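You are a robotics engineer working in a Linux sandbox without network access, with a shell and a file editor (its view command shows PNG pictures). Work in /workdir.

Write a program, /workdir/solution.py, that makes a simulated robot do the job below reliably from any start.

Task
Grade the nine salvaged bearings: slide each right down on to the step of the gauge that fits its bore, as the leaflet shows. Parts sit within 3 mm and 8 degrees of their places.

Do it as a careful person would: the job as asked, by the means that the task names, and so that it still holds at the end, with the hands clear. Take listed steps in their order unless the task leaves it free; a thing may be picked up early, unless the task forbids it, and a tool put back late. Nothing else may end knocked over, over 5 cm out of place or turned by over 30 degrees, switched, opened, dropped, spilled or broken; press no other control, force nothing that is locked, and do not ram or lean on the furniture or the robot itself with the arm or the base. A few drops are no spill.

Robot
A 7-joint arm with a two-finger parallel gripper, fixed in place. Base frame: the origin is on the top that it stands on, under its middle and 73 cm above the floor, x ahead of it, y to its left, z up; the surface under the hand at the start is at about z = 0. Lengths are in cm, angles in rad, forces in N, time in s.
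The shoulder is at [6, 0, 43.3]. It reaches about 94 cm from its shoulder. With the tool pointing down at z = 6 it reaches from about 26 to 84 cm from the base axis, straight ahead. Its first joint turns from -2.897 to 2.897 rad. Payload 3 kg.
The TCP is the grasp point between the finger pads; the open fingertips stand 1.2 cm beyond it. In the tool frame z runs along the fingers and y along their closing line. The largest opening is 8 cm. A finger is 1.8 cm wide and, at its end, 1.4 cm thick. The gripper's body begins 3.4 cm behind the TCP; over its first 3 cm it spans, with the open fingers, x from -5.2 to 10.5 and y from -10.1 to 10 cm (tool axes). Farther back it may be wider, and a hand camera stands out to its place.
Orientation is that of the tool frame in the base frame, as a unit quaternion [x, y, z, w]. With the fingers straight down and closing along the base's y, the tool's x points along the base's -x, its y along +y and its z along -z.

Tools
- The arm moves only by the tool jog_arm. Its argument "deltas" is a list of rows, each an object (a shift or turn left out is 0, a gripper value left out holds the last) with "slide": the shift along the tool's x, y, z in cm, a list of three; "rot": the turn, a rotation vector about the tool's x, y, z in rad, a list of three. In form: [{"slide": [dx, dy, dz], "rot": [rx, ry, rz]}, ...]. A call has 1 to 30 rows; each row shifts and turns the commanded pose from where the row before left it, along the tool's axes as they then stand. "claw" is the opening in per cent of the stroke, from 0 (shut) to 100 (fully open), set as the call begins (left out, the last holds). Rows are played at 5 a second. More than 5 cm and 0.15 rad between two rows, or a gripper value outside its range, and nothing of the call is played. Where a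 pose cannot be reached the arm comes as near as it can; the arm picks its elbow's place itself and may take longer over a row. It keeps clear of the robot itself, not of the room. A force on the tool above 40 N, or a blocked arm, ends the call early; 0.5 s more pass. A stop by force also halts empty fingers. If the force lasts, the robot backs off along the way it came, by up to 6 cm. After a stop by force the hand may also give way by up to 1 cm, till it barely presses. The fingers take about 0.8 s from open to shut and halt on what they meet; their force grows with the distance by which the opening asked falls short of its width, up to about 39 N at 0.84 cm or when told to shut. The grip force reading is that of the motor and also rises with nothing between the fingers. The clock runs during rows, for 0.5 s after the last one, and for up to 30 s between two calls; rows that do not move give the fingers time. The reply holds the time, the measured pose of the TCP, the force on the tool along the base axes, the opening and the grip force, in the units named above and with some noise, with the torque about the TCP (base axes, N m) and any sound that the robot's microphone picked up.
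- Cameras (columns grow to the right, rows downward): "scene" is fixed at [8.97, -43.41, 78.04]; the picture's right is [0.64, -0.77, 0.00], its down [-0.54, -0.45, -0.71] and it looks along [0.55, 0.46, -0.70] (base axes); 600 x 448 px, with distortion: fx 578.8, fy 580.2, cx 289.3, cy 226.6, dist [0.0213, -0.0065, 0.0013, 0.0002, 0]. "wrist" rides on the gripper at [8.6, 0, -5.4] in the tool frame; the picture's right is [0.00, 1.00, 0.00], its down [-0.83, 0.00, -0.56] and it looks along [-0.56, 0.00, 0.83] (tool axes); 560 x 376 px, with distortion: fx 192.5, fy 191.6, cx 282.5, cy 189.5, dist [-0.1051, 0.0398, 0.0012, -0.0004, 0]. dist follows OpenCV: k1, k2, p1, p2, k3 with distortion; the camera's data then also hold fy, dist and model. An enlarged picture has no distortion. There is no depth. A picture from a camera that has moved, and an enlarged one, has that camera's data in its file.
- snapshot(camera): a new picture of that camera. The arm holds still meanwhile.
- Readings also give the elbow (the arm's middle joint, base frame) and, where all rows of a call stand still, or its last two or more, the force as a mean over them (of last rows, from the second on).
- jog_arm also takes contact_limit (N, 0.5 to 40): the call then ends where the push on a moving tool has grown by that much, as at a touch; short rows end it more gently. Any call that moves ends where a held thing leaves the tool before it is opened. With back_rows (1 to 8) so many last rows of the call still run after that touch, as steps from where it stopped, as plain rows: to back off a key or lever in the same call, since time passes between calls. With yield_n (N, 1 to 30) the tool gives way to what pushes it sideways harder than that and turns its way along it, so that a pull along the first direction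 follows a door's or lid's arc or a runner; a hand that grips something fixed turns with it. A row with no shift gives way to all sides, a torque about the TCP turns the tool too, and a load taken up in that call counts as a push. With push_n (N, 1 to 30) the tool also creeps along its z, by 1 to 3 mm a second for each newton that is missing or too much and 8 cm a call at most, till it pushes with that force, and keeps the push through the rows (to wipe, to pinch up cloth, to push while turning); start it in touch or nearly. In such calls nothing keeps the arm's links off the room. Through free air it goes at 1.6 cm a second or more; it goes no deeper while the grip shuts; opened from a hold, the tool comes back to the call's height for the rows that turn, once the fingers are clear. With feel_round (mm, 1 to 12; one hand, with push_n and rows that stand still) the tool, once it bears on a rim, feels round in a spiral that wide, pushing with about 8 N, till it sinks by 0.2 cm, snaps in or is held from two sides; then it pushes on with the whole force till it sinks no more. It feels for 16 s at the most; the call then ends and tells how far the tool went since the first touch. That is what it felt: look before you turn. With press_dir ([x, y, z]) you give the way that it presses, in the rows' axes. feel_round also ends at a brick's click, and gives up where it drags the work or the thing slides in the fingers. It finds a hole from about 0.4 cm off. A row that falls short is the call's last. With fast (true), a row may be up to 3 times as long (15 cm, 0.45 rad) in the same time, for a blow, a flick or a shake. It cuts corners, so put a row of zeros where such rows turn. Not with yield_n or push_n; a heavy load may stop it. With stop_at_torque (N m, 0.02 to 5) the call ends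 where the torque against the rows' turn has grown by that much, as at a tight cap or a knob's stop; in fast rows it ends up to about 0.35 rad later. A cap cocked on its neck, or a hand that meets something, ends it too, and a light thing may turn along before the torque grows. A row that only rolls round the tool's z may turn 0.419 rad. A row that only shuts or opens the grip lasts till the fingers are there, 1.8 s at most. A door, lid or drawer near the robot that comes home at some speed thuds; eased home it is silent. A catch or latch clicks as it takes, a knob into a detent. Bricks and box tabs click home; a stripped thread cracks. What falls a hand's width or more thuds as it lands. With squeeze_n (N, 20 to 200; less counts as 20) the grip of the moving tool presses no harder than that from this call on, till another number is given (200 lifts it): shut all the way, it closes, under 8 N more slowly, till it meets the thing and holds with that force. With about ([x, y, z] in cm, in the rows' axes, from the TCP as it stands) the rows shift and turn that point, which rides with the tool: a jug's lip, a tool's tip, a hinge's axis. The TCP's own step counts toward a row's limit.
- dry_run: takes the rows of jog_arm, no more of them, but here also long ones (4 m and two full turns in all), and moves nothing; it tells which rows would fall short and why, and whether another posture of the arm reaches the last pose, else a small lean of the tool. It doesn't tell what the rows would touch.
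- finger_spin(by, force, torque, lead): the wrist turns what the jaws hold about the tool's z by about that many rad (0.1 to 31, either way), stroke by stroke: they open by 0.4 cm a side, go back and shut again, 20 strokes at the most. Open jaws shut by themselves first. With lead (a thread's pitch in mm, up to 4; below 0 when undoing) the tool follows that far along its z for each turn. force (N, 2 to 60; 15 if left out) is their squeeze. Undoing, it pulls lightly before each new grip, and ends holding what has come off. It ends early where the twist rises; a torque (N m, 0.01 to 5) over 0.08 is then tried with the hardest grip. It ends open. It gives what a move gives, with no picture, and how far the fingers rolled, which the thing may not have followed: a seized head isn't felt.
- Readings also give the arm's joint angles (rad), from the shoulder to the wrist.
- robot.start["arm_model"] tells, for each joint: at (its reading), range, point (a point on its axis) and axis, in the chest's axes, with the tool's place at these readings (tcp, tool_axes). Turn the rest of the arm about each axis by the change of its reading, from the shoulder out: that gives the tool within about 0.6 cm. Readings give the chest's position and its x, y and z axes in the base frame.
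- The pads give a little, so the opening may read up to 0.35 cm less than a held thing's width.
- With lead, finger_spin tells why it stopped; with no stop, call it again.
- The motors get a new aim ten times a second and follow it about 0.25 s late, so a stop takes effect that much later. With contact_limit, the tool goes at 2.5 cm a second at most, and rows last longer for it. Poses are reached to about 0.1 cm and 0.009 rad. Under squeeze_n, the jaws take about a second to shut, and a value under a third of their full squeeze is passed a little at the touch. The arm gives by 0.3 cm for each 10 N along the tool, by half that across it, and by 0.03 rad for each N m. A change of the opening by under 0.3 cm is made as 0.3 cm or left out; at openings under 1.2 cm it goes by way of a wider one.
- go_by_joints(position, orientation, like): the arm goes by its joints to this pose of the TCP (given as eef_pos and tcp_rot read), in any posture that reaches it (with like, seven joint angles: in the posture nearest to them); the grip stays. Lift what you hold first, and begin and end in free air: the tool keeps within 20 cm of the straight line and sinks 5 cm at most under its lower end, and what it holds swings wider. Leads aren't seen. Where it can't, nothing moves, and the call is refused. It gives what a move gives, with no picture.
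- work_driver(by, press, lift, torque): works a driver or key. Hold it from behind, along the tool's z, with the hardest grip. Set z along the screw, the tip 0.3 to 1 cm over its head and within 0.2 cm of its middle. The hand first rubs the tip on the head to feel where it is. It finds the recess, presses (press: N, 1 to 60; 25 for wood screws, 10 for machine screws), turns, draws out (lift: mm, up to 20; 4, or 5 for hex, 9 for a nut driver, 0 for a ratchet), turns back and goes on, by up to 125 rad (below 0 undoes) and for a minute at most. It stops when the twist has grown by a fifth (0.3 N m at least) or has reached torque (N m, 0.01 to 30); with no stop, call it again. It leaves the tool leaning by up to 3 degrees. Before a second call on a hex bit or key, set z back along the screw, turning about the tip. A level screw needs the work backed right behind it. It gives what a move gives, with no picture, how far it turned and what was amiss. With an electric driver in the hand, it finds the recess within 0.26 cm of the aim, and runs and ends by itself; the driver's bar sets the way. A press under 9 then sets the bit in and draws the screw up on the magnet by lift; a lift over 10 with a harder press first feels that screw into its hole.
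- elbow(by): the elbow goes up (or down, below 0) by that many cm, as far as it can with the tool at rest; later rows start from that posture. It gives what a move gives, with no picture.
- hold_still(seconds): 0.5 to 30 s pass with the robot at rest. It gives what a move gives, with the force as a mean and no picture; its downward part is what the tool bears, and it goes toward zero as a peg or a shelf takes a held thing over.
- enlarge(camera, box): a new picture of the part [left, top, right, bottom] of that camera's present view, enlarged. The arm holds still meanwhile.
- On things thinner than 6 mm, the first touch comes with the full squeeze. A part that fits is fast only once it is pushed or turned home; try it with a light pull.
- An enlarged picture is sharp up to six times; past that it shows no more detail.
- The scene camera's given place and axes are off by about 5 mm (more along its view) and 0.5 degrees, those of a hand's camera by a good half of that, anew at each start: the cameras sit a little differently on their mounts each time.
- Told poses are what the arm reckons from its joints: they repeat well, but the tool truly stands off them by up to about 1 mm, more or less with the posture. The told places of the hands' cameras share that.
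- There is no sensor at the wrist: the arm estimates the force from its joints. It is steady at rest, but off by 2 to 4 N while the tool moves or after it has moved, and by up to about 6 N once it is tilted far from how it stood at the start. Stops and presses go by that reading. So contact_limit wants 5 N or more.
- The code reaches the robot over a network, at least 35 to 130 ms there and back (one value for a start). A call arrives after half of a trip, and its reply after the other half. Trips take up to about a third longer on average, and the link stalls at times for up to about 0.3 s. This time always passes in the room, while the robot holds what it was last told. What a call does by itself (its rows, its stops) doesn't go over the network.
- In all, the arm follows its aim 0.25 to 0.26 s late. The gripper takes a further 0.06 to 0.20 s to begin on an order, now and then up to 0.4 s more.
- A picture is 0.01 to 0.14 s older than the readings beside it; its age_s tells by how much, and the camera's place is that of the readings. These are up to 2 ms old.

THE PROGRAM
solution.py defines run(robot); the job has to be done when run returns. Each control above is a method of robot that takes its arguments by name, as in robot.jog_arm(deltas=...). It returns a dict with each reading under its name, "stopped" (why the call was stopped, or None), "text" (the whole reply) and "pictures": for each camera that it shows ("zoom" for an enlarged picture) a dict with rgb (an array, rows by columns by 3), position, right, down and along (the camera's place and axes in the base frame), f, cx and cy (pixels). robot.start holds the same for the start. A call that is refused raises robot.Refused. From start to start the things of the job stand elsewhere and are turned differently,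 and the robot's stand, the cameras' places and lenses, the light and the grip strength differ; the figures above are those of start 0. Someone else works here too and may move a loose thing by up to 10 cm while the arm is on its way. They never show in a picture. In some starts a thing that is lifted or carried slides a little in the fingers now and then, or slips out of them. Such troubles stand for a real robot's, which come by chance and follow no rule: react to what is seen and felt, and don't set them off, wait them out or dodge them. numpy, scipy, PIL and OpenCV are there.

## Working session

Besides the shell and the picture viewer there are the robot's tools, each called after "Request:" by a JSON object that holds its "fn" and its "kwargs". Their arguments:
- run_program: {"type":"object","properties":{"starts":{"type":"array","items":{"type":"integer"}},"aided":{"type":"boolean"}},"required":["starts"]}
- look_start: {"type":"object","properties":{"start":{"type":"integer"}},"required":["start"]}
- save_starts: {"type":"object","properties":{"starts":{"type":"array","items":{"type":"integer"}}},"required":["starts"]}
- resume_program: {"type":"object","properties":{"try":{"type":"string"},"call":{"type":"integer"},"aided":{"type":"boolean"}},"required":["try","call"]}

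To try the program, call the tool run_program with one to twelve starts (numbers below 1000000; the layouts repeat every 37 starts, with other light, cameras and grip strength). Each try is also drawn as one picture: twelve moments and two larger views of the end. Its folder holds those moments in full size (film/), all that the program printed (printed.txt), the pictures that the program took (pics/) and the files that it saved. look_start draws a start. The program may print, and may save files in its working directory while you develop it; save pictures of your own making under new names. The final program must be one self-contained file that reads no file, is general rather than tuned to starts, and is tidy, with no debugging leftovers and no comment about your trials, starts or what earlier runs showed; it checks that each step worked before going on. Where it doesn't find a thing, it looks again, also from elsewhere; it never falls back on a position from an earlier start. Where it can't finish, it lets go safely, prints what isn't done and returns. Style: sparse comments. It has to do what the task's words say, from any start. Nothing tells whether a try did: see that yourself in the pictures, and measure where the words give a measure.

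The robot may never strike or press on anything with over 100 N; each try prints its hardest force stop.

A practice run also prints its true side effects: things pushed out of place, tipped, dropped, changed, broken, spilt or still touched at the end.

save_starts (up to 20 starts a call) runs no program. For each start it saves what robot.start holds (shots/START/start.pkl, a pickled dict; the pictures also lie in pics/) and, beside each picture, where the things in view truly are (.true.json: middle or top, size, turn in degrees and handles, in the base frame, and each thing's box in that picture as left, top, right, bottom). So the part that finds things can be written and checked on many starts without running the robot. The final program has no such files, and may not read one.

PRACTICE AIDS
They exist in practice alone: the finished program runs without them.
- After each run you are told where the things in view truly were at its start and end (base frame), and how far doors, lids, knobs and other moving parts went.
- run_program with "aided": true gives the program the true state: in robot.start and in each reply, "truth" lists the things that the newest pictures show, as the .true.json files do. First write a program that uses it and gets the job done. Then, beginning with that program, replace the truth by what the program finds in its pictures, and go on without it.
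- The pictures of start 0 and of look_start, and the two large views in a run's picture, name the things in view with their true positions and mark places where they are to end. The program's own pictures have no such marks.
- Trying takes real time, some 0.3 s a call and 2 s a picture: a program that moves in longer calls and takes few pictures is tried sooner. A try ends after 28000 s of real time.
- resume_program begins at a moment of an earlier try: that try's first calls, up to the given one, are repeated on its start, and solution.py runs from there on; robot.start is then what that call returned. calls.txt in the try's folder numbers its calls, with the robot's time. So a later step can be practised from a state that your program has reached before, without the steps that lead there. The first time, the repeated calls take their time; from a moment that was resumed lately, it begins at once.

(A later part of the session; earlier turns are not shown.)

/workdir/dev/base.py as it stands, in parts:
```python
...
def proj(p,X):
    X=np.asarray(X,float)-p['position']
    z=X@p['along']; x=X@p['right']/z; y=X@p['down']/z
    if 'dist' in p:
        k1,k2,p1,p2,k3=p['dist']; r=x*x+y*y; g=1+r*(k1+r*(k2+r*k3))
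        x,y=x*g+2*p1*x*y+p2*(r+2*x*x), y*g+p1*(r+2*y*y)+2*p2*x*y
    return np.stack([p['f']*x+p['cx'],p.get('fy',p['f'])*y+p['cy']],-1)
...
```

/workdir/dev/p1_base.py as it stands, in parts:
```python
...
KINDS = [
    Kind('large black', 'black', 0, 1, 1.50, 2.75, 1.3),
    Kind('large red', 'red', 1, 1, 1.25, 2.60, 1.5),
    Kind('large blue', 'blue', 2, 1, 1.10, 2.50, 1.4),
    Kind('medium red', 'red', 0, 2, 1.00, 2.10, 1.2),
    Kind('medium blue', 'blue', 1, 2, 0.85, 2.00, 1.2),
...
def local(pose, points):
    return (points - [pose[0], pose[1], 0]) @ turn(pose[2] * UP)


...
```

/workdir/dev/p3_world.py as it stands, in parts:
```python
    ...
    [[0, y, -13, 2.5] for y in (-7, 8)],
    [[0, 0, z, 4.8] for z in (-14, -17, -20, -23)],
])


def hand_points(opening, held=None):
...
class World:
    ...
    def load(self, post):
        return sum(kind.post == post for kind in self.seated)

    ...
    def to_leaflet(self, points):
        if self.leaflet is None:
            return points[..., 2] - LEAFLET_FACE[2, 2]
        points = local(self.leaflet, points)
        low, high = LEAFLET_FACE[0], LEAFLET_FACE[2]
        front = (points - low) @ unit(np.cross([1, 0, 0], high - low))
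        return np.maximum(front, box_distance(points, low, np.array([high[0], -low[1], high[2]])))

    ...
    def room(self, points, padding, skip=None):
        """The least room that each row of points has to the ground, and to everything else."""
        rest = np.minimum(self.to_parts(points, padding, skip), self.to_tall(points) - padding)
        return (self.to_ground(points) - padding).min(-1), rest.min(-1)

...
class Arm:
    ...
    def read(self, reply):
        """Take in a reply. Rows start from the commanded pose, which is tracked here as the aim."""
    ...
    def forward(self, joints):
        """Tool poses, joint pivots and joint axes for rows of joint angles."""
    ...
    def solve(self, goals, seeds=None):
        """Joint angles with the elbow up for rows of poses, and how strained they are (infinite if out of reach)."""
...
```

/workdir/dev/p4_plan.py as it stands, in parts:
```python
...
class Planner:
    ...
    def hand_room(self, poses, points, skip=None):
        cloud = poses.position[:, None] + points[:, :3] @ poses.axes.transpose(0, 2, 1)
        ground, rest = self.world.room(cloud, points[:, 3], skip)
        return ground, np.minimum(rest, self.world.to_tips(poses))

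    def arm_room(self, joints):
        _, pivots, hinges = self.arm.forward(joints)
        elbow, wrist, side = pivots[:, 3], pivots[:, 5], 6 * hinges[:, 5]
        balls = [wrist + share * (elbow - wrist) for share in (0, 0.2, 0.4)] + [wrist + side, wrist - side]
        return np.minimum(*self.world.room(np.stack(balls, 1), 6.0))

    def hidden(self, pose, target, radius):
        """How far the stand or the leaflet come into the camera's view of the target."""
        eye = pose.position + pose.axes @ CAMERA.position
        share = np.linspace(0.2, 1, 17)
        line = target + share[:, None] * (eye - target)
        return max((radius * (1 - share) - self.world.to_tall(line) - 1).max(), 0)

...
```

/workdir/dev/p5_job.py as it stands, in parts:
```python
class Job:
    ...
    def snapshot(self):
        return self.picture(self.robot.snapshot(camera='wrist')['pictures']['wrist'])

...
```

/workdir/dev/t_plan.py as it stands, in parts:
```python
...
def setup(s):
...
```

View /tmp/leaf231.png

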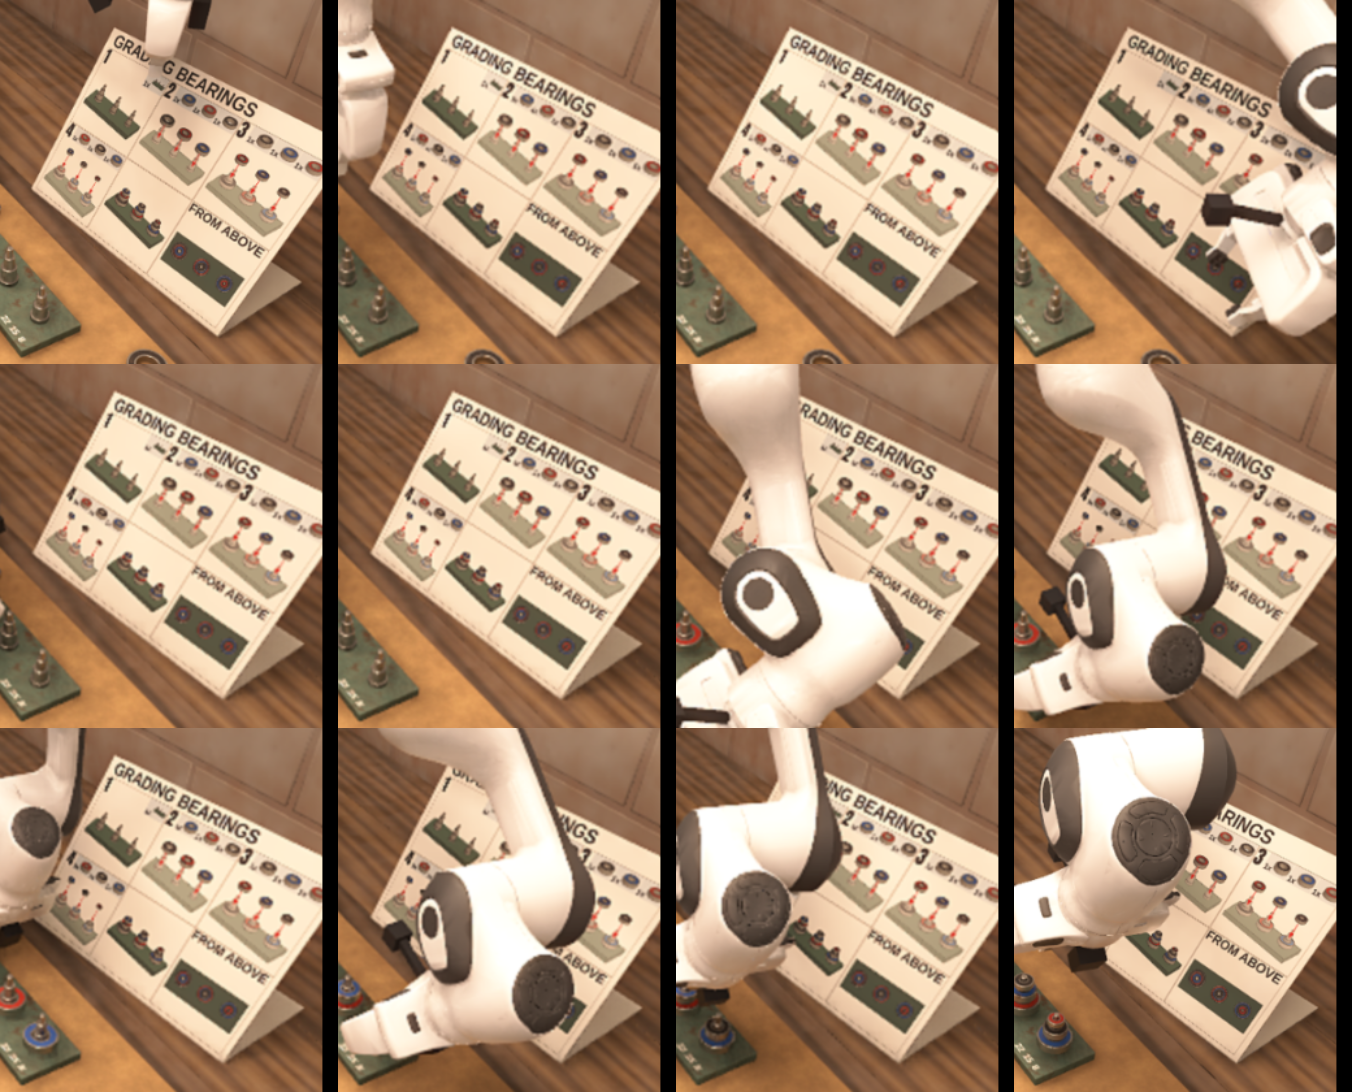

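```bash
cd /workdir; cat > solution.py <<'E'
def run(robot):
    s = robot.start
    for k in ('time_s', 'eef_pos', 'tcp_rot', 'joint angles', 'elbow', 'force', 'stopped'):
        print(k, s.get(k))
    robot.snapshot(camera='scene')
E
```

```text
(no output)
```

Request:
{"fn": "resume_program", "kwargs": {"try": "065_start231", "call": 40}}

```text
start 231: the program ran to its end; ended at 80 s after 1 calls; force stops 0; side effects: none; picture: runs/066_start231/film.png
truly, at the start (base frame, cm): large black bearing middle [53.3, -46.1, 1.9], turned 70.0 degrees; medium red bearing middle [49.1, -55.1, 1.8], turned 160.0 degrees; small blue bearing middle [13.4, -29.8, 1.7], turned -146.0 degrees; large red bearing middle [9.6, -21.4, 2.0], turned -176.0 degrees; medium blue bearing middle [24.5, -19.4, 1.8], turned -98.0 degrees; small black bearing middle [40.4, -51.8, 1.7], turned 95.0 degrees; large blue bearing middle [38.0, -63.8, 1.9], turned 116.0 degrees; medium black bearing middle [16.5, -11.6, 1.8], turned -9.0 degrees; small red bearing middle [19.0, -23.5, 1.6], turned -79.0 degrees; leaflet middle [52.3, -15.7, 13.3], turned -39.0 degrees; bearing gauge middle [31.5, -36.4, 5.3], turned -45.0 degrees; bearing board middle [30.4, -37.5, 0.6], turned -45.0 degrees
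truly, at the end (base frame, cm): large black bearing middle [53.3, -46.1, 1.9], turned 70.0 degrees; medium red bearing middle [49.1, -55.1, 1.8], turned 160.0 degrees; small blue bearing middle [13.4, -29.8, 1.7], turned -146.0 degrees; large red bearing middle [9.6, -21.4, 2.0], turned -176.0 degrees; medium blue bearing middle [24.5, -19.4, 1.8], turned -98.0 degrees; small black bearing middle [40.4, -51.8, 1.7], turned 95.0 degrees; large blue bearing middle [38.0, -63.8, 1.9], turned 116.0 degrees; medium black bearing middle [16.5, -11.6, 1.8], turned -9.0 degrees; small red bearing middle [19.0, -23.5, 1.6], turned -79.0 degrees; bearing gauge middle [31.5, -36.4, 5.3], turned -45.0 degrees; bearing board middle [30.4, -37.5, 0.6], turned -45.0 degrees; leaflet middle [52.6, -15.4, 13.3], turned -38.0 degrees
time_s 80.2
eef_pos [53.39, -46.14, 2.8]
tcp_rot [-0.239, 0.892, -0.098, -0.371]
joint angles [-0.405, 1.276, -0.291, 1.178, -0.435, 1.155, -0.805]
elbow [35.0, -14.99, 44.89]
force [-1.0, 1.8, 0.8]
stopped None
```

Request:
{"fn": "resume_program", "kwargs": {"try": "065_start231", "call": 44}}

```text
start 231: the program ran to its end; ended at 85 s after 1 calls; force stops 0; side effects: bg is still touched; picture: runs/067_start231/film.png
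truly, at the start (base frame, cm): large black bearing middle [53.3, -46.1, 1.9], turned 70.0 degrees; medium red bearing middle [49.1, -55.1, 1.8], turned 160.0 degrees; small blue bearing middle [13.4, -29.8, 1.7], turned -146.0 degrees; large red bearing middle [9.6, -21.4, 2.0], turned -176.0 degrees; medium blue bearing middle [24.5, -19.4, 1.8], turned -98.0 degrees; small black bearing middle [40.4, -51.8, 1.7], turned 95.0 degrees; large blue bearing middle [38.0, -63.8, 1.9], turned 116.0 degrees; medium black bearing middle [16.5, -11.6, 1.8], turned -9.0 degrees; small red bearing middle [19.0, -23.5, 1.6], turned -79.0 degrees; leaflet middle [52.3, -15.7, 13.3], turned -39.0 degrees; bearing gauge middle [31.5, -36.4, 5.3], turned -45.0 degrees; bearing board middle [30.4, -37.5, 0.6], turned -45.0 degrees
truly, at the end (base frame, cm): large black bearing middle [53.3, -46.2, 9.6], turned 71.0 degrees; medium red bearing middle [49.1, -55.1, 1.8], turned 160.0 degrees; small blue bearing middle [13.4, -29.8, 1.7], turned -146.0 degrees; large red bearing middle [9.6, -21.4, 2.0], turned -176.0 degrees; medium blue bearing middle [24.5, -19.4, 1.8], turned -98.0 degrees; small black bearing middle [40.4, -51.8, 1.7], turned 95.0 degrees; large blue bearing middle [38.0, -63.8, 1.9], turned 116.0 degrees; medium black bearing middle [16.5, -11.6, 1.8], turned -9.0 degrees; small red bearing middle [19.0, -23.5, 1.6], turned -79.0 degrees; bearing gauge middle [31.5, -36.4, 5.3], turned -45.0 degrees; bearing board middle [30.4, -37.5, 0.6], turned -45.0 degrees; leaflet middle [52.6, -15.4, 13.3], turned -38.0 degrees
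time_s 85.2
eef_pos [53.37, -46.14, 10.62]
tcp_rot [-0.241, 0.892, -0.1, -0.369]
joint angles [-0.377, 1.079, -0.307, 1.34, -0.452, 1.176, -0.836]
elbow [34.41, -13.89, 51.31]
force [-1.9, 1.6, 1.4]
stopped None
```

Request:
{"fn": "resume_program", "kwargs": {"try": "065_start231", "call": 46}}

```text
start 231: the program ran to its end; ended at 94 s after 1 calls; force stops 0; side effects: bg is still touched; picture: runs/068_start231/film.png
truly, at the start (base frame, cm): large black bearing middle [53.3, -46.1, 1.9], turned 70.0 degrees; medium red bearing middle [49.1, -55.1, 1.8], turned 160.0 degrees; small blue bearing middle [13.4, -29.8, 1.7], turned -146.0 degrees; large red bearing middle [9.6, -21.4, 2.0], turned -176.0 degrees; medium blue bearing middle [24.5, -19.4, 1.8], turned -98.0 degrees; small black bearing middle [40.4, -51.8, 1.7], turned 95.0 degrees; large blue bearing middle [38.0, -63.8, 1.9], turned 116.0 degrees; medium black bearing middle [16.5, -11.6, 1.8], turned -9.0 degrees; small red bearing middle [19.0, -23.5, 1.6], turned -79.0 degrees; leaflet middle [52.3, -15.7, 13.3], turned -39.0 degrees; bearing gauge middle [31.5, -36.4, 5.3], turned -45.0 degrees; bearing board middle [30.4, -37.5, 0.6], turned -45.0 degrees
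truly, at the end (base frame, cm): large black bearing middle [22.6, -33.9, 11.9], turned -97.0 degrees; medium red bearing middle [49.1, -55.1, 1.8], turned 160.0 degrees; small blue bearing middle [13.4, -29.8, 1.7], turned -146.0 degrees; large red bearing middle [9.6, -21.4, 2.0], turned -176.0 degrees; medium blue bearing middle [24.5, -19.4, 1.8], turned -98.0 degrees; small black bearing middle [40.4, -51.8, 1.7], turned 95.0 degrees; large blue bearing middle [38.0, -63.8, 1.9], turned 116.0 degrees; medium black bearing middle [16.5, -11.6, 1.8], turned -9.0 degrees; small red bearing middle [19.0, -23.5, 1.6], turned -79.0 degrees; bearing gauge middle [31.5, -36.4, 5.3], turned -45.0 degrees; bearing board middle [30.4, -37.5, 0.6], turned -45.0 degrees; leaflet middle [52.6, -15.4, 13.3], turned -38.0 degrees
time_s 93.4
eef_pos [22.56, -33.92, 12.96]
tcp_rot [0.848, 0.367, 0.353, -0.149]
joint angles [-0.829, 0.513, -0.497, 2.393, 1.009, 1.136, 0.143]
elbow [17.8, -18.79, 67.29]
force [1.7, 0.6, -1.8]
stopped None
```

```bash
cd /workdir; cp dev/solution_clean_064.py solution.py; ls runs | tail -4
```

```text
065_start231
066_start231
067_start231
068_start231
```

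View /workdir/runs/066_start231/film.png

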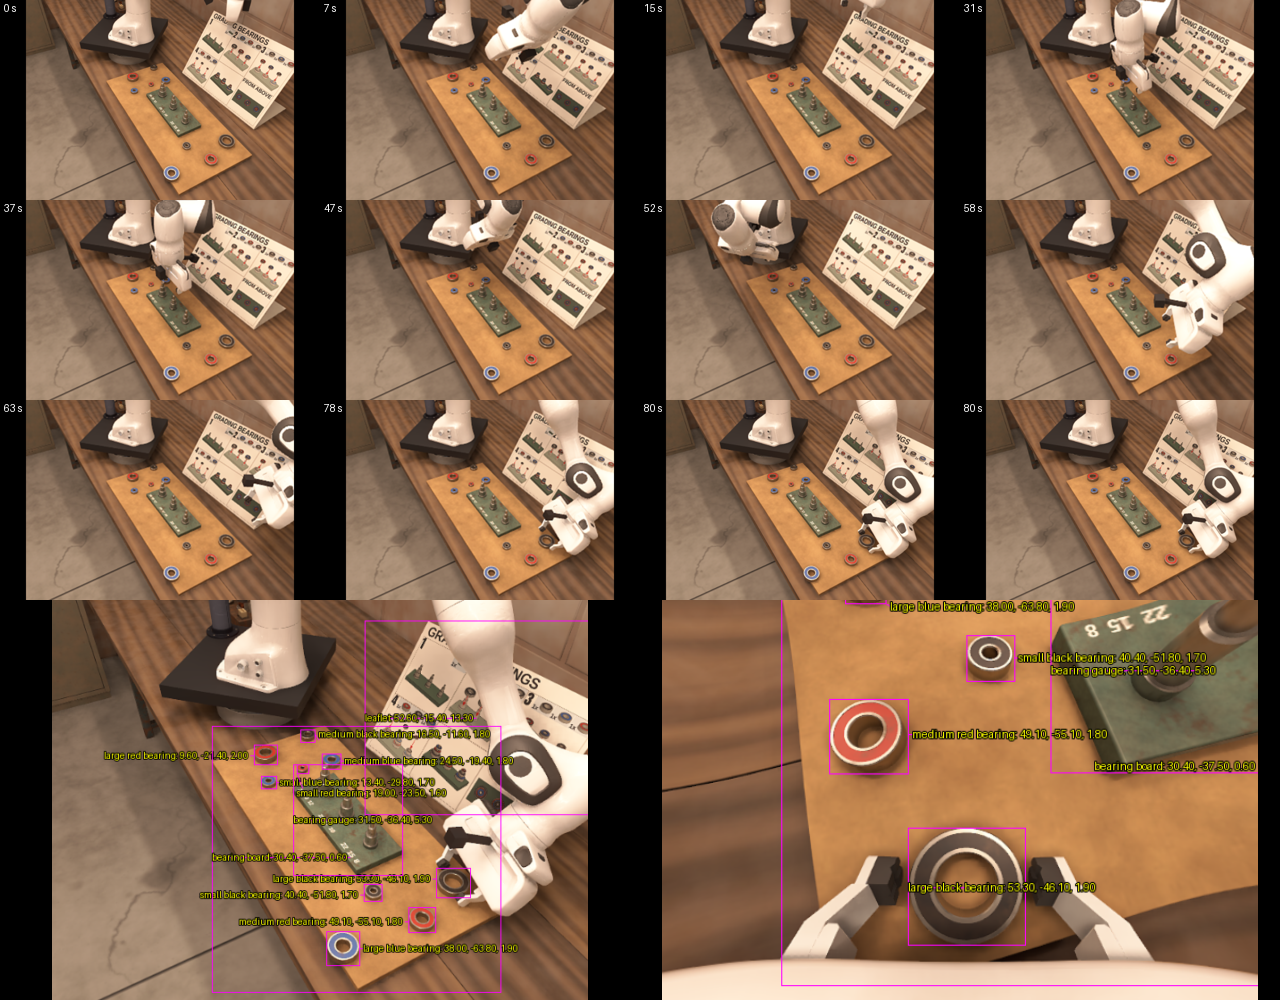

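```bash
cd /workdir; ls shots | head -50 | tr '\n' ' '; cat dev/t_plan.py | head -50; cat dev/util.py | head -60; cat dev/build.sh
```

```text
0 1 10 1000 1001 1002 1003 1004 1005 1006 1007 1008 1009 1010 1011 1012 1013 1014 1015 1016 1017 1018 1019 11 113 12 13 139 14 145 15 16 17 18 19 2 20 2001 2002 2003 2004 2005 2006 2007 2008 2009 2010 2011 2012 2013 import pickle,time,sys,types
from util import truth
exec(''.join(open(f).read() for f in ('p1_base.py','p2_vision.py','p3_world.py','p4_plan.py')))
np.set_printoptions(precision=2,suppress=True,linewidth=200)
def setup(s):
    d=pickle.load(open(f'../shots/{s}/start.pkl','rb')); T=truth(s)
    arm=Arm(types.SimpleNamespace(start=d)); w=World()
    pose=lambda t: np.r_[t['centre'][:2],np.radians(t['yaw'])]
    if 'bearing gauge' in T: w.gauge=pose(T['bearing gauge'])
    else:
        g=find_plate(Picture(d['pictures']['scene']))[0]; g[2]=np.round(g[2]/(np.pi/4))*np.pi/4
        if np.cos(g[2])*g[0]+np.sin(g[2])*g[1]<0: g[2]+=np.pi
        w.gauge=g
    w.board=np.r_[placed(w.gauge,[0,-1.5,0])[:2],w.gauge[2]]
    w.leaflet=pose(T['leaflet']) if 'leaflet' in T else find_leaflet([Picture(d['pictures']['scene'])],w.gauge)[0]
    for k in KINDS:
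        t=T.get(k.name+' bearing')
        if t is None: print('   missing',k.name); continue
        c=np.array(t['centre']); n=UP
        if t['tilt']:
            l=local(w.board,c); e=np.abs(l[:2])-BOARD[:2]; o=np.zeros(3); o[e.argmax()]=np.sign(l[e.argmax()])
            a=np.radians(t['tilt']); n=turn(w.board[2]*UP)@o*np.sin(a)+UP*np.cos(a)
            c[2]=k.outer*np.sin(a)+k.width/2*np.cos(a)-0.02
        else: c[2]=t['foot_top_z'][0]+k.width/2
        w.loose[k]=w.settled(Ring(k,c+n*k.width/2,n,1))
    return arm,w,Planner(arm,w)
def rte(P,j,pts):
    r=P.route(j,pts,True)
    return (r,'S') if r else (P.route(j,pts,False),'j')
if __name__=='__main__':
  for s in map(int,sys.argv[1:]):
    arm,w,P=setup(s); print('start',s,'gauge',w.gauge)
    for k in KINDS:
        if k not in w.loose: continue
        r=w.loose[k]; t=time.time(); rt=None
        for n,g in enumerate(islice(P.grasps(r),25)):
            t1=time.time(); rt,m1=rte(P,g.joints,hand_points(opening_for(k)))
            if rt: break
        if rt is None: print('  ',k.name,'NO GRASP',r.top,r.normal); del w.loose[k]; continue
        t2=time.time(); arm.joints=g.joints; del w.loose[k]
        if len(g.option)==5: print('  ',k.name,'SKEW',n,g.cost,np.degrees(g.option),g.poses[-1].axes[:,1]@r.normal,t1-t); w.seated.append(k); continue
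        h=grasped(k,g.option[1]); rt2=None
        for n2,p in enumerate(islice(P.seatings(h),25)):
            t3=time.time(); rt2,m2=rte(P,p.joints,hand_points(2*k.outer,h)); t4=time.time()
            if rt2: break
        if rt2 is None: print('  ',k.name,'NO PLACE'); continue
        arm.joints=p.joints
        w.seated.append(k)
        path=np.array([local(w.board,x.position) for x in rt2])
        print('   %-12s'%k.name,r.top,'tilt %2.0f'%np.degrees(angle(r.normal,UP)),'grasp#%d %.1f'%(n,g.cost),np.degrees(g.option[:2]).round(),g.option[2],m1,len(rt),'| place#%d'%n2,('%.1f'%p.cost,round(np.degrees(p.option[0]-w.gauge[2])),float(p.option[1])),m2,len(rt2),'maxz %.0f miny %.0f'%(path[:,2].max(),path[:,1].min()),'t %.1f %.1f %.1f %.1f'%(t1-t,t2-t1,t3-t2,t4-t3),flush=True)
import numpy as np, cv2, json, pickle, glob
def load(path):
    p=json.load(open(path[:-4]+'.json'))
    for k in ('position','right','down','along','dist'):
        if k in p: p[k]=np.array(p[k],float)
    p['rgb']=cv2.imread(path)[:,:,::-1].copy()
    return p
def proj(p,X):
    X=np.asarray(X,float)-p['position']
    z=X@p['along']; x=X@p['right']/z; y=X@p['down']/z
    if 'dist' in p:
        k1,k2,p1,p2,k3=p['dist']; r=x*x+y*y; g=1+r*(k1+r*(k2+r*k3))
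        x,y=x*g+2*p1*x*y+p2*(r+2*x*x), y*g+p1*(r+2*y*y)+2*p2*x*y
    return np.stack([p['f']*x+p['cx'],p.get('fy',p['f'])*y+p['cy']],-1)
def ortho(p,x0,x1,y0,y1,z,s):
    xs=np.arange(x0,x1,1/s); ys=np.arange(y1,y0,-1/s)
    X,Y=np.meshgrid(xs,ys); uv=proj(p,np.stack([X,Y,np.full_like(X,z)],-1)).astype(np.float32)
    return cv2.remap(p['rgb'],uv[...,0],uv[...,1],cv2.INTER_LINEAR)
def truth(s):
    T={}
    for c in ('scene','wrist'):
        for t in json.load(open(f'/workdir/shots/{s}/pics/000_{c}.true.json'))['things']: T[t['name']]=t
    return T
#!/bin/bash
cd /workdir/dev
python3 - "$@" <<'P'
import sys
parts=[open(f).read().strip('\n') for f in ('p1_base.py','p2_vision.py','p3_world.py','p4_plan.py','p5_job.py')]
s='\n\n\n'.join(parts)+'\n'
if 'debug' in sys.argv: s+=open('debug.py').read()
for a in sys.argv[1:]:
    if a.endswith('.py'): s+=open(a).read()
open('../solution.py','w').write(s); compile(s,'solution.py','exec'); print(s.count('\n'),'lines')
P
```

Request:
{"fn": "save_starts", "kwargs": {"starts": [231]}}

```text
shots/231: start.pkl, pics/000_scene.true.json, pics/000_wrist.true.json
```

```bash
cd /workdir/dev; cat > t_brush.py <<'E'
from t_plan import *
arm,w,P=setup(231)
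print('leaflet',w.leaflet[:2],np.degrees(w.leaflet[2]))
act=np.array([[-0.405, 1.276, -0.291, 1.178, -0.435, 1.155, -0.805]])
tool,piv,hin=arm.forward(act)
pl,strain=arm.solve(tool)
print('planned',pl,strain)
for name,j in ('actual',act),('planned',pl):
    tool,piv,hin=arm.forward(j)
    e,wr,side=piv[0,3],piv[0,5],6*hin[0,5]
    print(name,'elbow',e,'wrist',wr,'side',side,'arm_room',P.arm_room(j),'hand',P.hand_room(tool,hand_points(6.6),KINDS[0]))
    for lab,p in [('w%.1f'%s,wr+s*(e-wr)) for s in (0,.1,.2,.3,.4,.6,.8)]+[('+side',wr+side),('-side',wr-side),('j7',piv[0,6])]:
        print('   ',lab,p,'leaflet-local',local(w.leaflet,p),'dist %.1f'%w.to_leaflet(p))
    print('   j7 axis', hin[0,6], 'tcp', tool.position)
    pts=hand_points(6.6); cloud=tool.position+pts[:,:3]@tool.axes[0].T
    d=w.to_leaflet(cloud)-pts[:,3]; i=d.argsort()[:4]; print('   hand nearest',pts[i],d[i])
E
python3 t_brush.py; cat ../shots/231/pics/000_scene.true.json | python3 -c "
import json,sys
for t in json.load(sys.stdin)['things']:
    if t['name']=='leaflet': print(t)"
```

```text
leaflet [ 52.3 -15.7] -39.0
planned [[-0.5   1.26 -0.15  1.17 -0.58  1.19 -0.75]] [0.39]
actual elbow [ 34.97 -15.    44.9 ] wrist [ 59.21 -35.48  21.76] side [ 0.55  5.13 -3.06] arm_room [-0.34] hand (array([0.14]), array([1.96]))
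    w0.0 [ 59.21 -35.48  21.76] leaflet-local [ 17.82 -11.03  21.76] dist 11.9
    w0.1 [ 56.79 -33.44  24.07] leaflet-local [ 14.65 -10.96  24.07] dist 13.0
    w0.2 [ 54.36 -31.39  26.39] leaflet-local [ 11.48 -10.89  26.39] dist 14.1
    w0.3 [ 51.94 -29.34  28.7 ] leaflet-local [  8.3  -10.83  28.7 ] dist 15.2
    w0.4 [ 49.51 -27.29  31.02] leaflet-local [  5.13 -10.76  31.02] dist 16.3
    w0.6 [ 44.67 -23.2   35.64] leaflet-local [ -1.21 -10.63  35.64] dist 18.5
    w0.8 [ 39.82 -19.1   40.27] leaflet-local [ -7.56 -10.5   40.27] dist 20.6
    +side [ 59.77 -30.35  18.7 ] leaflet-local [15.02 -6.69 18.7 ] dist 6.7
    -side [ 58.66 -40.62  24.82] leaflet-local [ 20.62 -15.36  24.82] dist 17.2
    j7 [ 59.53 -42.61   9.88] leaflet-local [ 22.56 -16.36   9.88] dist 10.7
   j7 axis [-0.61 -0.35 -0.7 ] tcp [[ 53.39 -46.15   2.83]]
   hand nearest [[  0.    0.  -23.    4.8]
 [  0.    0.  -20.    4.8]
 [  0.    0.  -17.    4.8]
 [ -2.6  10.2 -11.    0.5]] [2.96 3.64 4.32 4.42]
planned elbow [ 34.02 -16.68  45.23] wrist [ 59.18 -35.93  22.02] side [ 0.28  5.26 -2.88] arm_room [0.26] hand (array([0.14]), array([1.96]))
    w0.0 [ 59.18 -35.93  22.02] leaflet-local [ 18.08 -11.39  22.02] dist 12.4
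    w0.1 [ 56.66 -34.01  24.34] leaflet-local [ 14.91 -11.48  24.34] dist 13.6
    w0.2 [ 54.14 -32.08  26.66] leaflet-local [ 11.74 -11.57  26.66] dist 14.8
    w0.3 [ 51.63 -30.16  28.98] leaflet-local [  8.58 -11.66  28.98] dist 16.1
    w0.4 [ 49.11 -28.23  31.3 ] leaflet-local [  5.41 -11.74  31.3 ] dist 17.3
    w0.6 [ 44.08 -24.38  35.95] leaflet-local [ -0.92 -11.92  35.95] dist 19.7
    w0.8 [ 39.05 -20.53  40.59] leaflet-local [ -7.26 -12.09  40.59] dist 22.2
    +side [ 59.45 -30.68  19.13] leaflet-local [14.98 -7.14 19.13] dist 7.3
    -side [ 58.9  -41.19  24.9 ] leaflet-local [ 21.17 -15.65  24.9 ] dist 17.5
    j7 [ 59.53 -42.61   9.88] leaflet-local [ 22.56 -16.36   9.88] dist 10.7
   j7 axis [-0.61 -0.35 -0.7 ] tcp [[ 53.39 -46.15   2.83]]
   hand nearest [[  0.    0.  -23.    4.8]
 [  0.    0.  -20.    4.8]
 [  0.    0.  -17.    4.8]
 [ -2.6  10.2 -11.    0.5]] [2.96 3.64 4.32 4.42]
{'name': 'leaflet', 'centre': [52.3, -15.7, 13.3], 'size': [42.0, 19.3, 26.5], 'yaw': -39.0, 'tilt': 0, 'foot_top_z': [0.0, 26.5], 'box': [349, 23, 601, 291]}
```

```bash
cd /workdir; ls runs/066_start231/pics | tail -4; python3 - <<'E'
import cv2,glob
f=sorted(glob.glob('runs/066_start231/pics/*scene.png'))[-1]
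i=cv2.imread(f); cv2.imwrite('/tmp/s.png',cv2.resize(i[0:400,300:600],None,fx=2.5,fy=2.5,interpolation=cv2.INTER_CUBIC)); print(f)
E
```

```text
053_scene.json
053_scene.png
runs/066_start231/pics/053_scene.png
```

View /tmp/s.png

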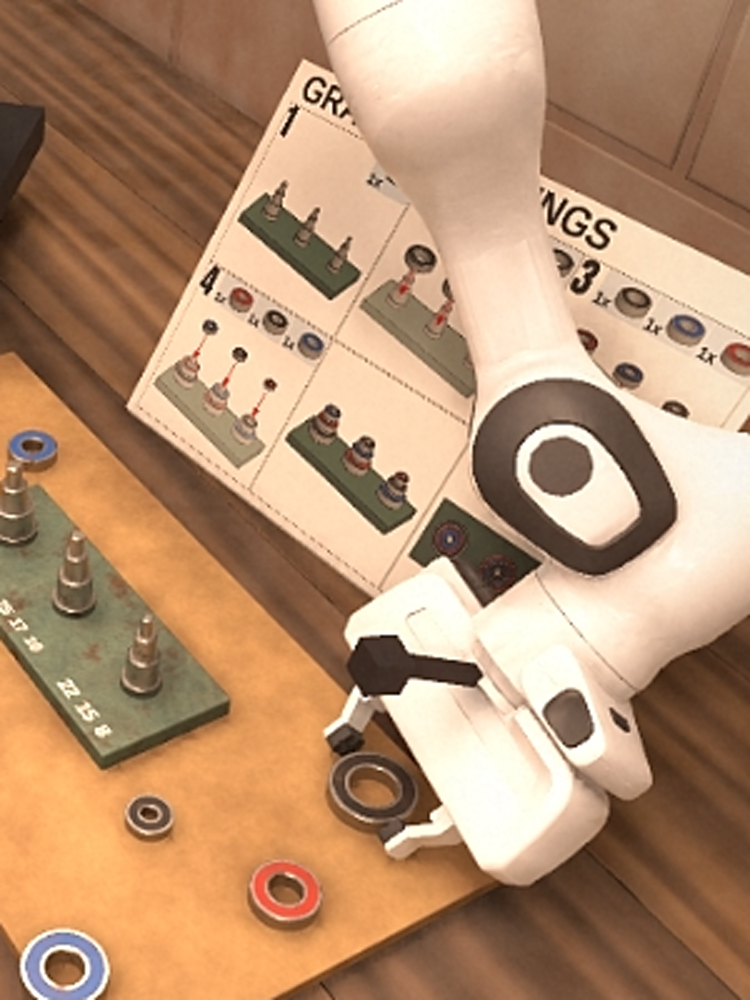

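```bash
cd /workdir/dev; cat > t_wrist.py <<'E'
from t_plan import *
import glob, util
arm,w,P=setup(231)
J={'066':[-0.405, 1.276, -0.291, 1.178, -0.435, 1.155, -0.805],'067':[-0.377, 1.079, -0.307, 1.34, -0.452, 1.176, -0.836],'068':[-0.829, 0.513, -0.497, 2.393, 1.009, 1.136, 0.143]}
ims=[]
for r,j in J.items():
    f=sorted(glob.glob(f'../runs/{r}_start231/pics/*scene.png'))[-1]
    p=util.load(f); im=cv2.resize(p['rgb'][:,:,::-1],None,fx=1.5,fy=1.5)
    im=cv2.copyMakeBorder(im,0,0,0,100,cv2.BORDER_CONSTANT)
    tool,piv,hin=arm.forward(np.array([j])); e,wr,h=piv[0,3],piv[0,5],hin[0,5]
    for c,col in [(wr+s*(e-wr),(0,255,0)) for s in (0,.2,.4)]+[(wr+6*h,(0,0,255)),(wr-6*h,(255,0,0))]:
        uv=util.proj(p,c)*1.5; rad=1.5*6*p['f']/((c-p['position'])@p['along'])
        cv2.circle(im,tuple(int(v) for v in uv),int(rad),col,1)
    for t in range(-12,16,2):
        uv=util.proj(p,wr+t*h)*1.5; cv2.circle(im,tuple(int(v) for v in uv),3 if t else 5,(0,0,255) if t>0 else (255,0,0),-1)
    ims.append(im)
cv2.imwrite('/tmp/w.png',np.vstack(ims[1:]))
E
python3 t_wrist.py
```

```text
(no output)
```

View /tmp/w.png

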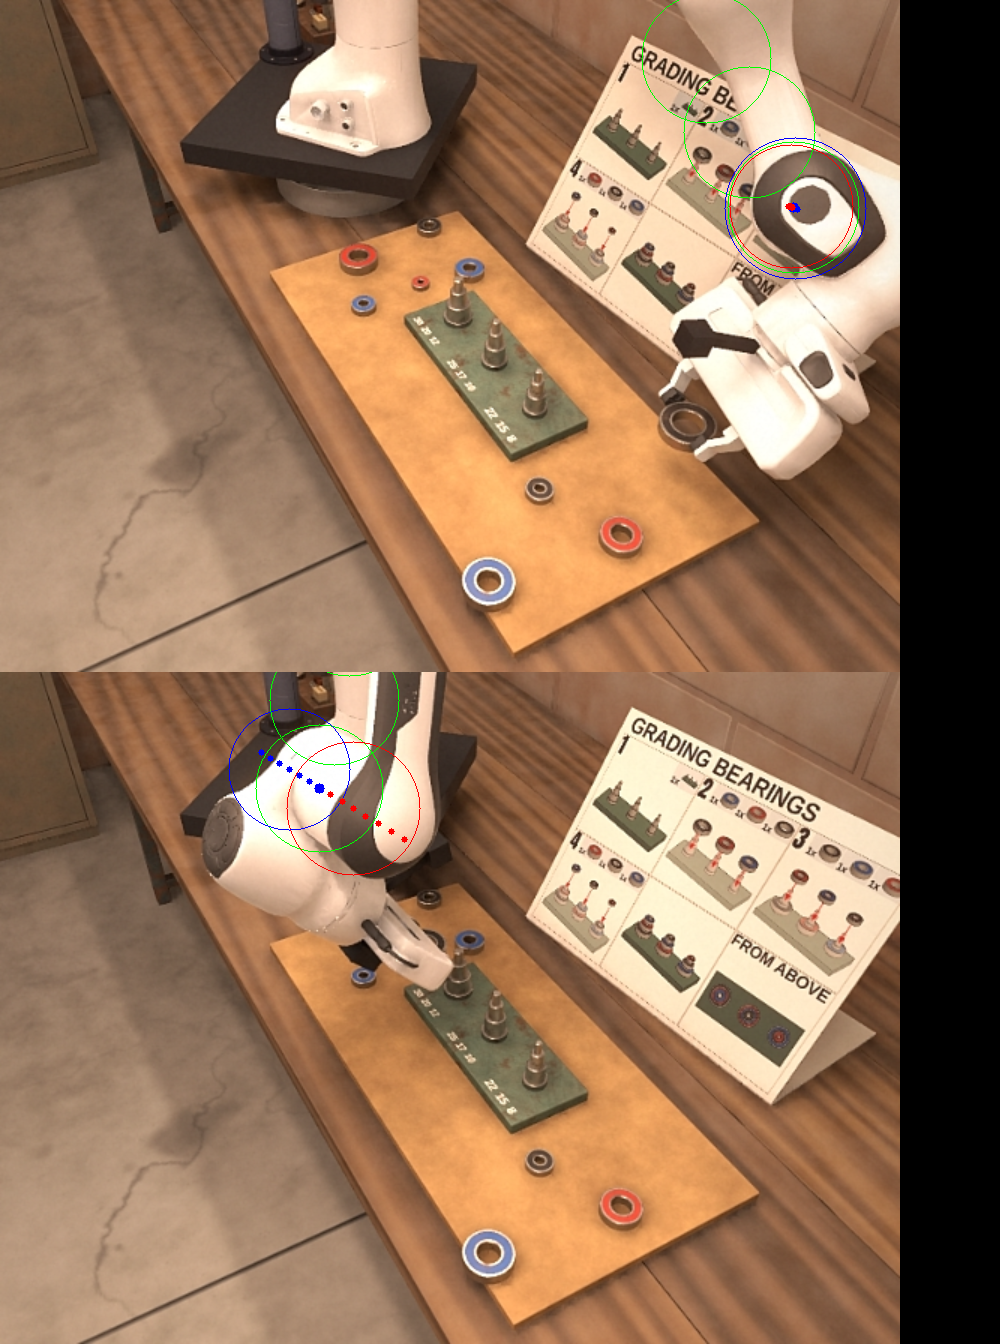

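```bash
cd /workdir; cp -r dev dev_bak8; cd dev; nproc
(seq 0 36; echo 231) | xargs -P 4 -n 1 sh -c 'OMP_NUM_THREADS=1 OPENBLAS_NUM_THREADS=1 python3 t_plan.py $0 > /tmp/old_$0.txt 2>&1'
python3 - <<'E'
s=open('p4_plan.py').read()
old=s[s.index("        elbow, wrist, side = pivots[:, 3]"):s.index("    def hidden(")]
new='''        elbow, wrist, hinge = pivots[:, 3], pivots[:, 5], hinges[:, 5]
        balls = [wrist + share * (elbow - wrist) + side * hinge for share, side in FOREARM_BALLS]
        return np.minimum(*self.world.room(np.stack(balls, 1), 6.0))

'''
s=s.replace(old,new); open('p4_plan.py','w').write(s)
s=open('p3_world.py').read()
a='''    [[0, 0, z, 4.8] for z in (-14, -17, -20, -23)],
])
'''
assert a in s
s=s.replace(a,a+'''# Share of the way from the wrist to the elbow, and offset along the wrist's hinge.
FOREARM_BALLS = [(0, -4), (0, 3), (0, 9), (0.2, 0), (0.2, 7), (0.4, 3)]
''')
open('p3_world.py','w').write(s)
E
(seq 0 36; echo 231) | xargs -P 4 -n 1 sh -c 'OMP_NUM_THREADS=1 OPENBLAS_NUM_THREADS=1 python3 t_plan.py $0 > /tmp/new_$0.txt 2>&1'
for v in old new; do echo $v; cat /tmp/${v}_*.txt | grep -cE "grasp#"; grep -E "NO |SKEW|Error" /tmp/${v}_*.txt; done
for s in $(seq 0 36) 231; do diff <(sed 's/ t [0-9. ]*$//' /tmp/old_$s.txt) <(sed 's/ t [0-9. ]*$//' /tmp/new_$s.txt) | grep '^[<>]' | sed "s/^/$s /" | cut -c1-170; done | head -90
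```

```text
2
Still running in the background as job /tmp/bash_jobs.1000/71c2eca4dfee (pid 16592).
```

```bash
ls /tmp/old_* | wc -l; ls /tmp/new_* | wc -l; ps aux | grep t_plan | head; cat /tmp/old_0.txt
```

```text
38
7
agent    16976  0.0  0.0   3528  2412 ?        S    04:57   0:00 xargs -P 4 -n 1 sh -c OMP_NUM_THREADS=1 OPENBLAS_NUM_THREADS=1 python3 t_plan.py $0 > /tmp/new_$0.txt 2>&1
agent    16981  0.0  0.1   5260  4200 ?        S    04:57   0:00 sh -c OMP_NUM_THREADS=1 OPENBLAS_NUM_THREADS=1 python3 t_plan.py $0 > /tmp/new_$0.txt 2>&1 3
agent    17019  0.0  0.1   5260  4248 ?        S    04:59   0:00 sh -c OMP_NUM_THREADS=1 OPENBLAS_NUM_THREADS=1 python3 t_plan.py $0 > /tmp/new_$0.txt 2>&1 4
agent    17021  0.0  0.1   5260  4216 ?        S    04:59   0:00 sh -c OMP_NUM_THREADS=1 OPENBLAS_NUM_THREADS=1 python3 t_plan.py $0 > /tmp/new_$0.txt 2>&1 5
agent    17026  0.0  0.1   5260  4216 ?        S    04:59   0:00 sh -c OMP_NUM_THREADS=1 OPENBLAS_NUM_THREADS=1 python3 t_plan.py $0 > /tmp/new_$0.txt 2>&1 6
agent    17057  0.0  0.0   4320  2688 ?        S    05:00   0:00 grep t_plan
start 0 gauge [58.   6.5  0. ]
   large black  [79.2 17.6  2.5] tilt  0 grasp#0 1.9 [-96.  45.] 0.0 S 16 | place#0 ('1.3', -90, 0.0) S 13 maxz 16 miny -3 t 21.0 0.5 0.7 0.7
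   large red    [31.4  1.4  2.7] tilt  0 grasp#0 0.8 [ 0. 45.] 0.0 S 19 | place#0 ('1.0', 90, 0.0) S 17 maxz 16 miny -3 t 9.0 0.3 0.7 0.7
   large blue   [72.4 -8.2  2.6] tilt  0 grasp#0 1.1 [75. 45.] 0.0 S 10 | place#0 ('0.6', 60, 0.0) S 10 maxz 15 miny -10 t 11.1 0.6 0.3 0.5
   medium red   [84.5  4.5  2.4] tilt  0 grasp#0 1.2 [-180.   20.] 0.0 S 18 | place#0 ('0.5', 15, 0.0) S 33 maxz 19 miny -1 t 7.8 0.3 0.2 1.3
   medium blue  [40.3 11.1  2.4] tilt  0 grasp#0 0.5 [15. 25.] 0.0 S 9 | place#0 ('0.2', 0, 0.0) S 12 maxz 18 miny 2 t 6.4 0.7 0.4 0.6
   medium black [27.7 12.   2.3] tilt  0 grasp#0 0.5 [30. 35.] 0.0 S 14 | place#0 ('0.5', 0, 0.0) S 17 maxz 18 miny 2 t 6.2 0.7 0.3 1.3
   small blue   [41.2 -0.8  2.2] tilt  0 grasp#0 1.2 [-60.  35.] 0.0 S 13 | place#0 ('0.3', 0, 0.0) S 13 maxz 15 miny -5 t 8.1 1.3 0.2 0.6
   small black  [74.2  2.1  2.1] tilt  0 grasp#0 0.7 [ 0. 20.] 0.0 S 9 | place#0 ('0.2', 0, 0.0) S 6 maxz 13 miny -3 t 5.7 0.5 0.3 0.6
   small red    [40.5  4.5  2. ] tilt  0 grasp#0 1.7 [-105.   35.] 0.0 S 21 | place#0 ('0.6', 0, 0.0) S 19 maxz 21 miny -0 t 11.5 1.3 0.3 1.6
```

```bash
cd /workdir/dev && ./build.sh && diff ../solution.py solution_clean_064.py; awk 'length>120' ../solution.py | wc -l
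```

```text
1418 lines
532,533d531
< # Share of the way from the wrist to the elbow, and offset along the wrist's hinge.
< FOREARM_BALLS = [(0, -4), (0, 3), (0, 9), (0.2, 0), (0.2, 7), (0.4, 3)]
855,856c853,854
<         elbow, wrist, hinge = pivots[:, 3], pivots[:, 5], hinges[:, 5]
<         balls = [wrist + share * (elbow - wrist) + side * hinge for share, side in FOREARM_BALLS]
---
>         elbow, wrist, side = pivots[:, 3], pivots[:, 5], 6 * hinges[:, 5]
>         balls = [wrist + share * (elbow - wrist) for share in (0, 0.2, 0.4)] + [wrist + side, wrist - side]
0
```

Request:
{"fn": "run_program", "kwargs": {"starts": [231]}}

```text
start 231: the program ran to its end; ended at 448 s after 242 calls; force stops 0; side effects: none; picture: runs/070_start231/film.png
truly, at the start (base frame, cm): large black bearing middle [53.3, -46.1, 1.9], turned 70.0 degrees; medium red bearing middle [49.1, -55.1, 1.8], turned 160.0 degrees; small blue bearing middle [13.4, -29.8, 1.7], turned -146.0 degrees; large red bearing middle [9.6, -21.4, 2.0], turned -176.0 degrees; medium blue bearing middle [24.5, -19.4, 1.8], turned -98.0 degrees; small black bearing middle [40.4, -51.8, 1.7], turned 95.0 degrees; large blue bearing middle [38.0, -63.8, 1.9], turned 116.0 degrees; medium black bearing middle [16.5, -11.6, 1.8], turned -9.0 degrees; small red bearing middle [19.0, -23.5, 1.6], turned -79.0 degrees; leaflet middle [52.3, -15.7, 13.3], turned -39.0 degrees; bearing gauge middle [31.5, -36.4, 5.3], turned -45.0 degrees; bearing board middle [30.4, -37.5, 0.6], turned -45.0 degrees
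truly, at the end (base frame, cm): large black bearing middle [25.8, -30.0, 4.3], turned -49.0 degrees; medium red bearing middle [25.8, -30.0, 6.2], turned 86.0 degrees; small blue bearing middle [25.8, -30.0, 8.0], turned -101.0 degrees; large red bearing middle [31.8, -36.0, 4.4], turned 155.0 degrees; medium blue bearing middle [31.8, -36.0, 6.4], turned -113.0 degrees; small black bearing middle [31.8, -36.0, 8.2], turned 84.0 degrees; large blue bearing middle [37.8, -42.0, 4.3], turned -139.0 degrees; medium black bearing middle [37.8, -42.1, 6.3], turned 15.0 degrees; small red bearing middle [37.8, -42.1, 7.9], turned 11.0 degrees; bearing gauge middle [31.5, -36.4, 5.3], turned -45.0 degrees; bearing board middle [30.4, -37.5, 0.6], turned -45.0 degrees; leaflet middle [52.3, -15.7, 13.3], turned -39.0 degrees
medium black bearing: it slipped out of the fingers
small black bearing: it slipped out of the fingers
All nine bearings are seated.
```

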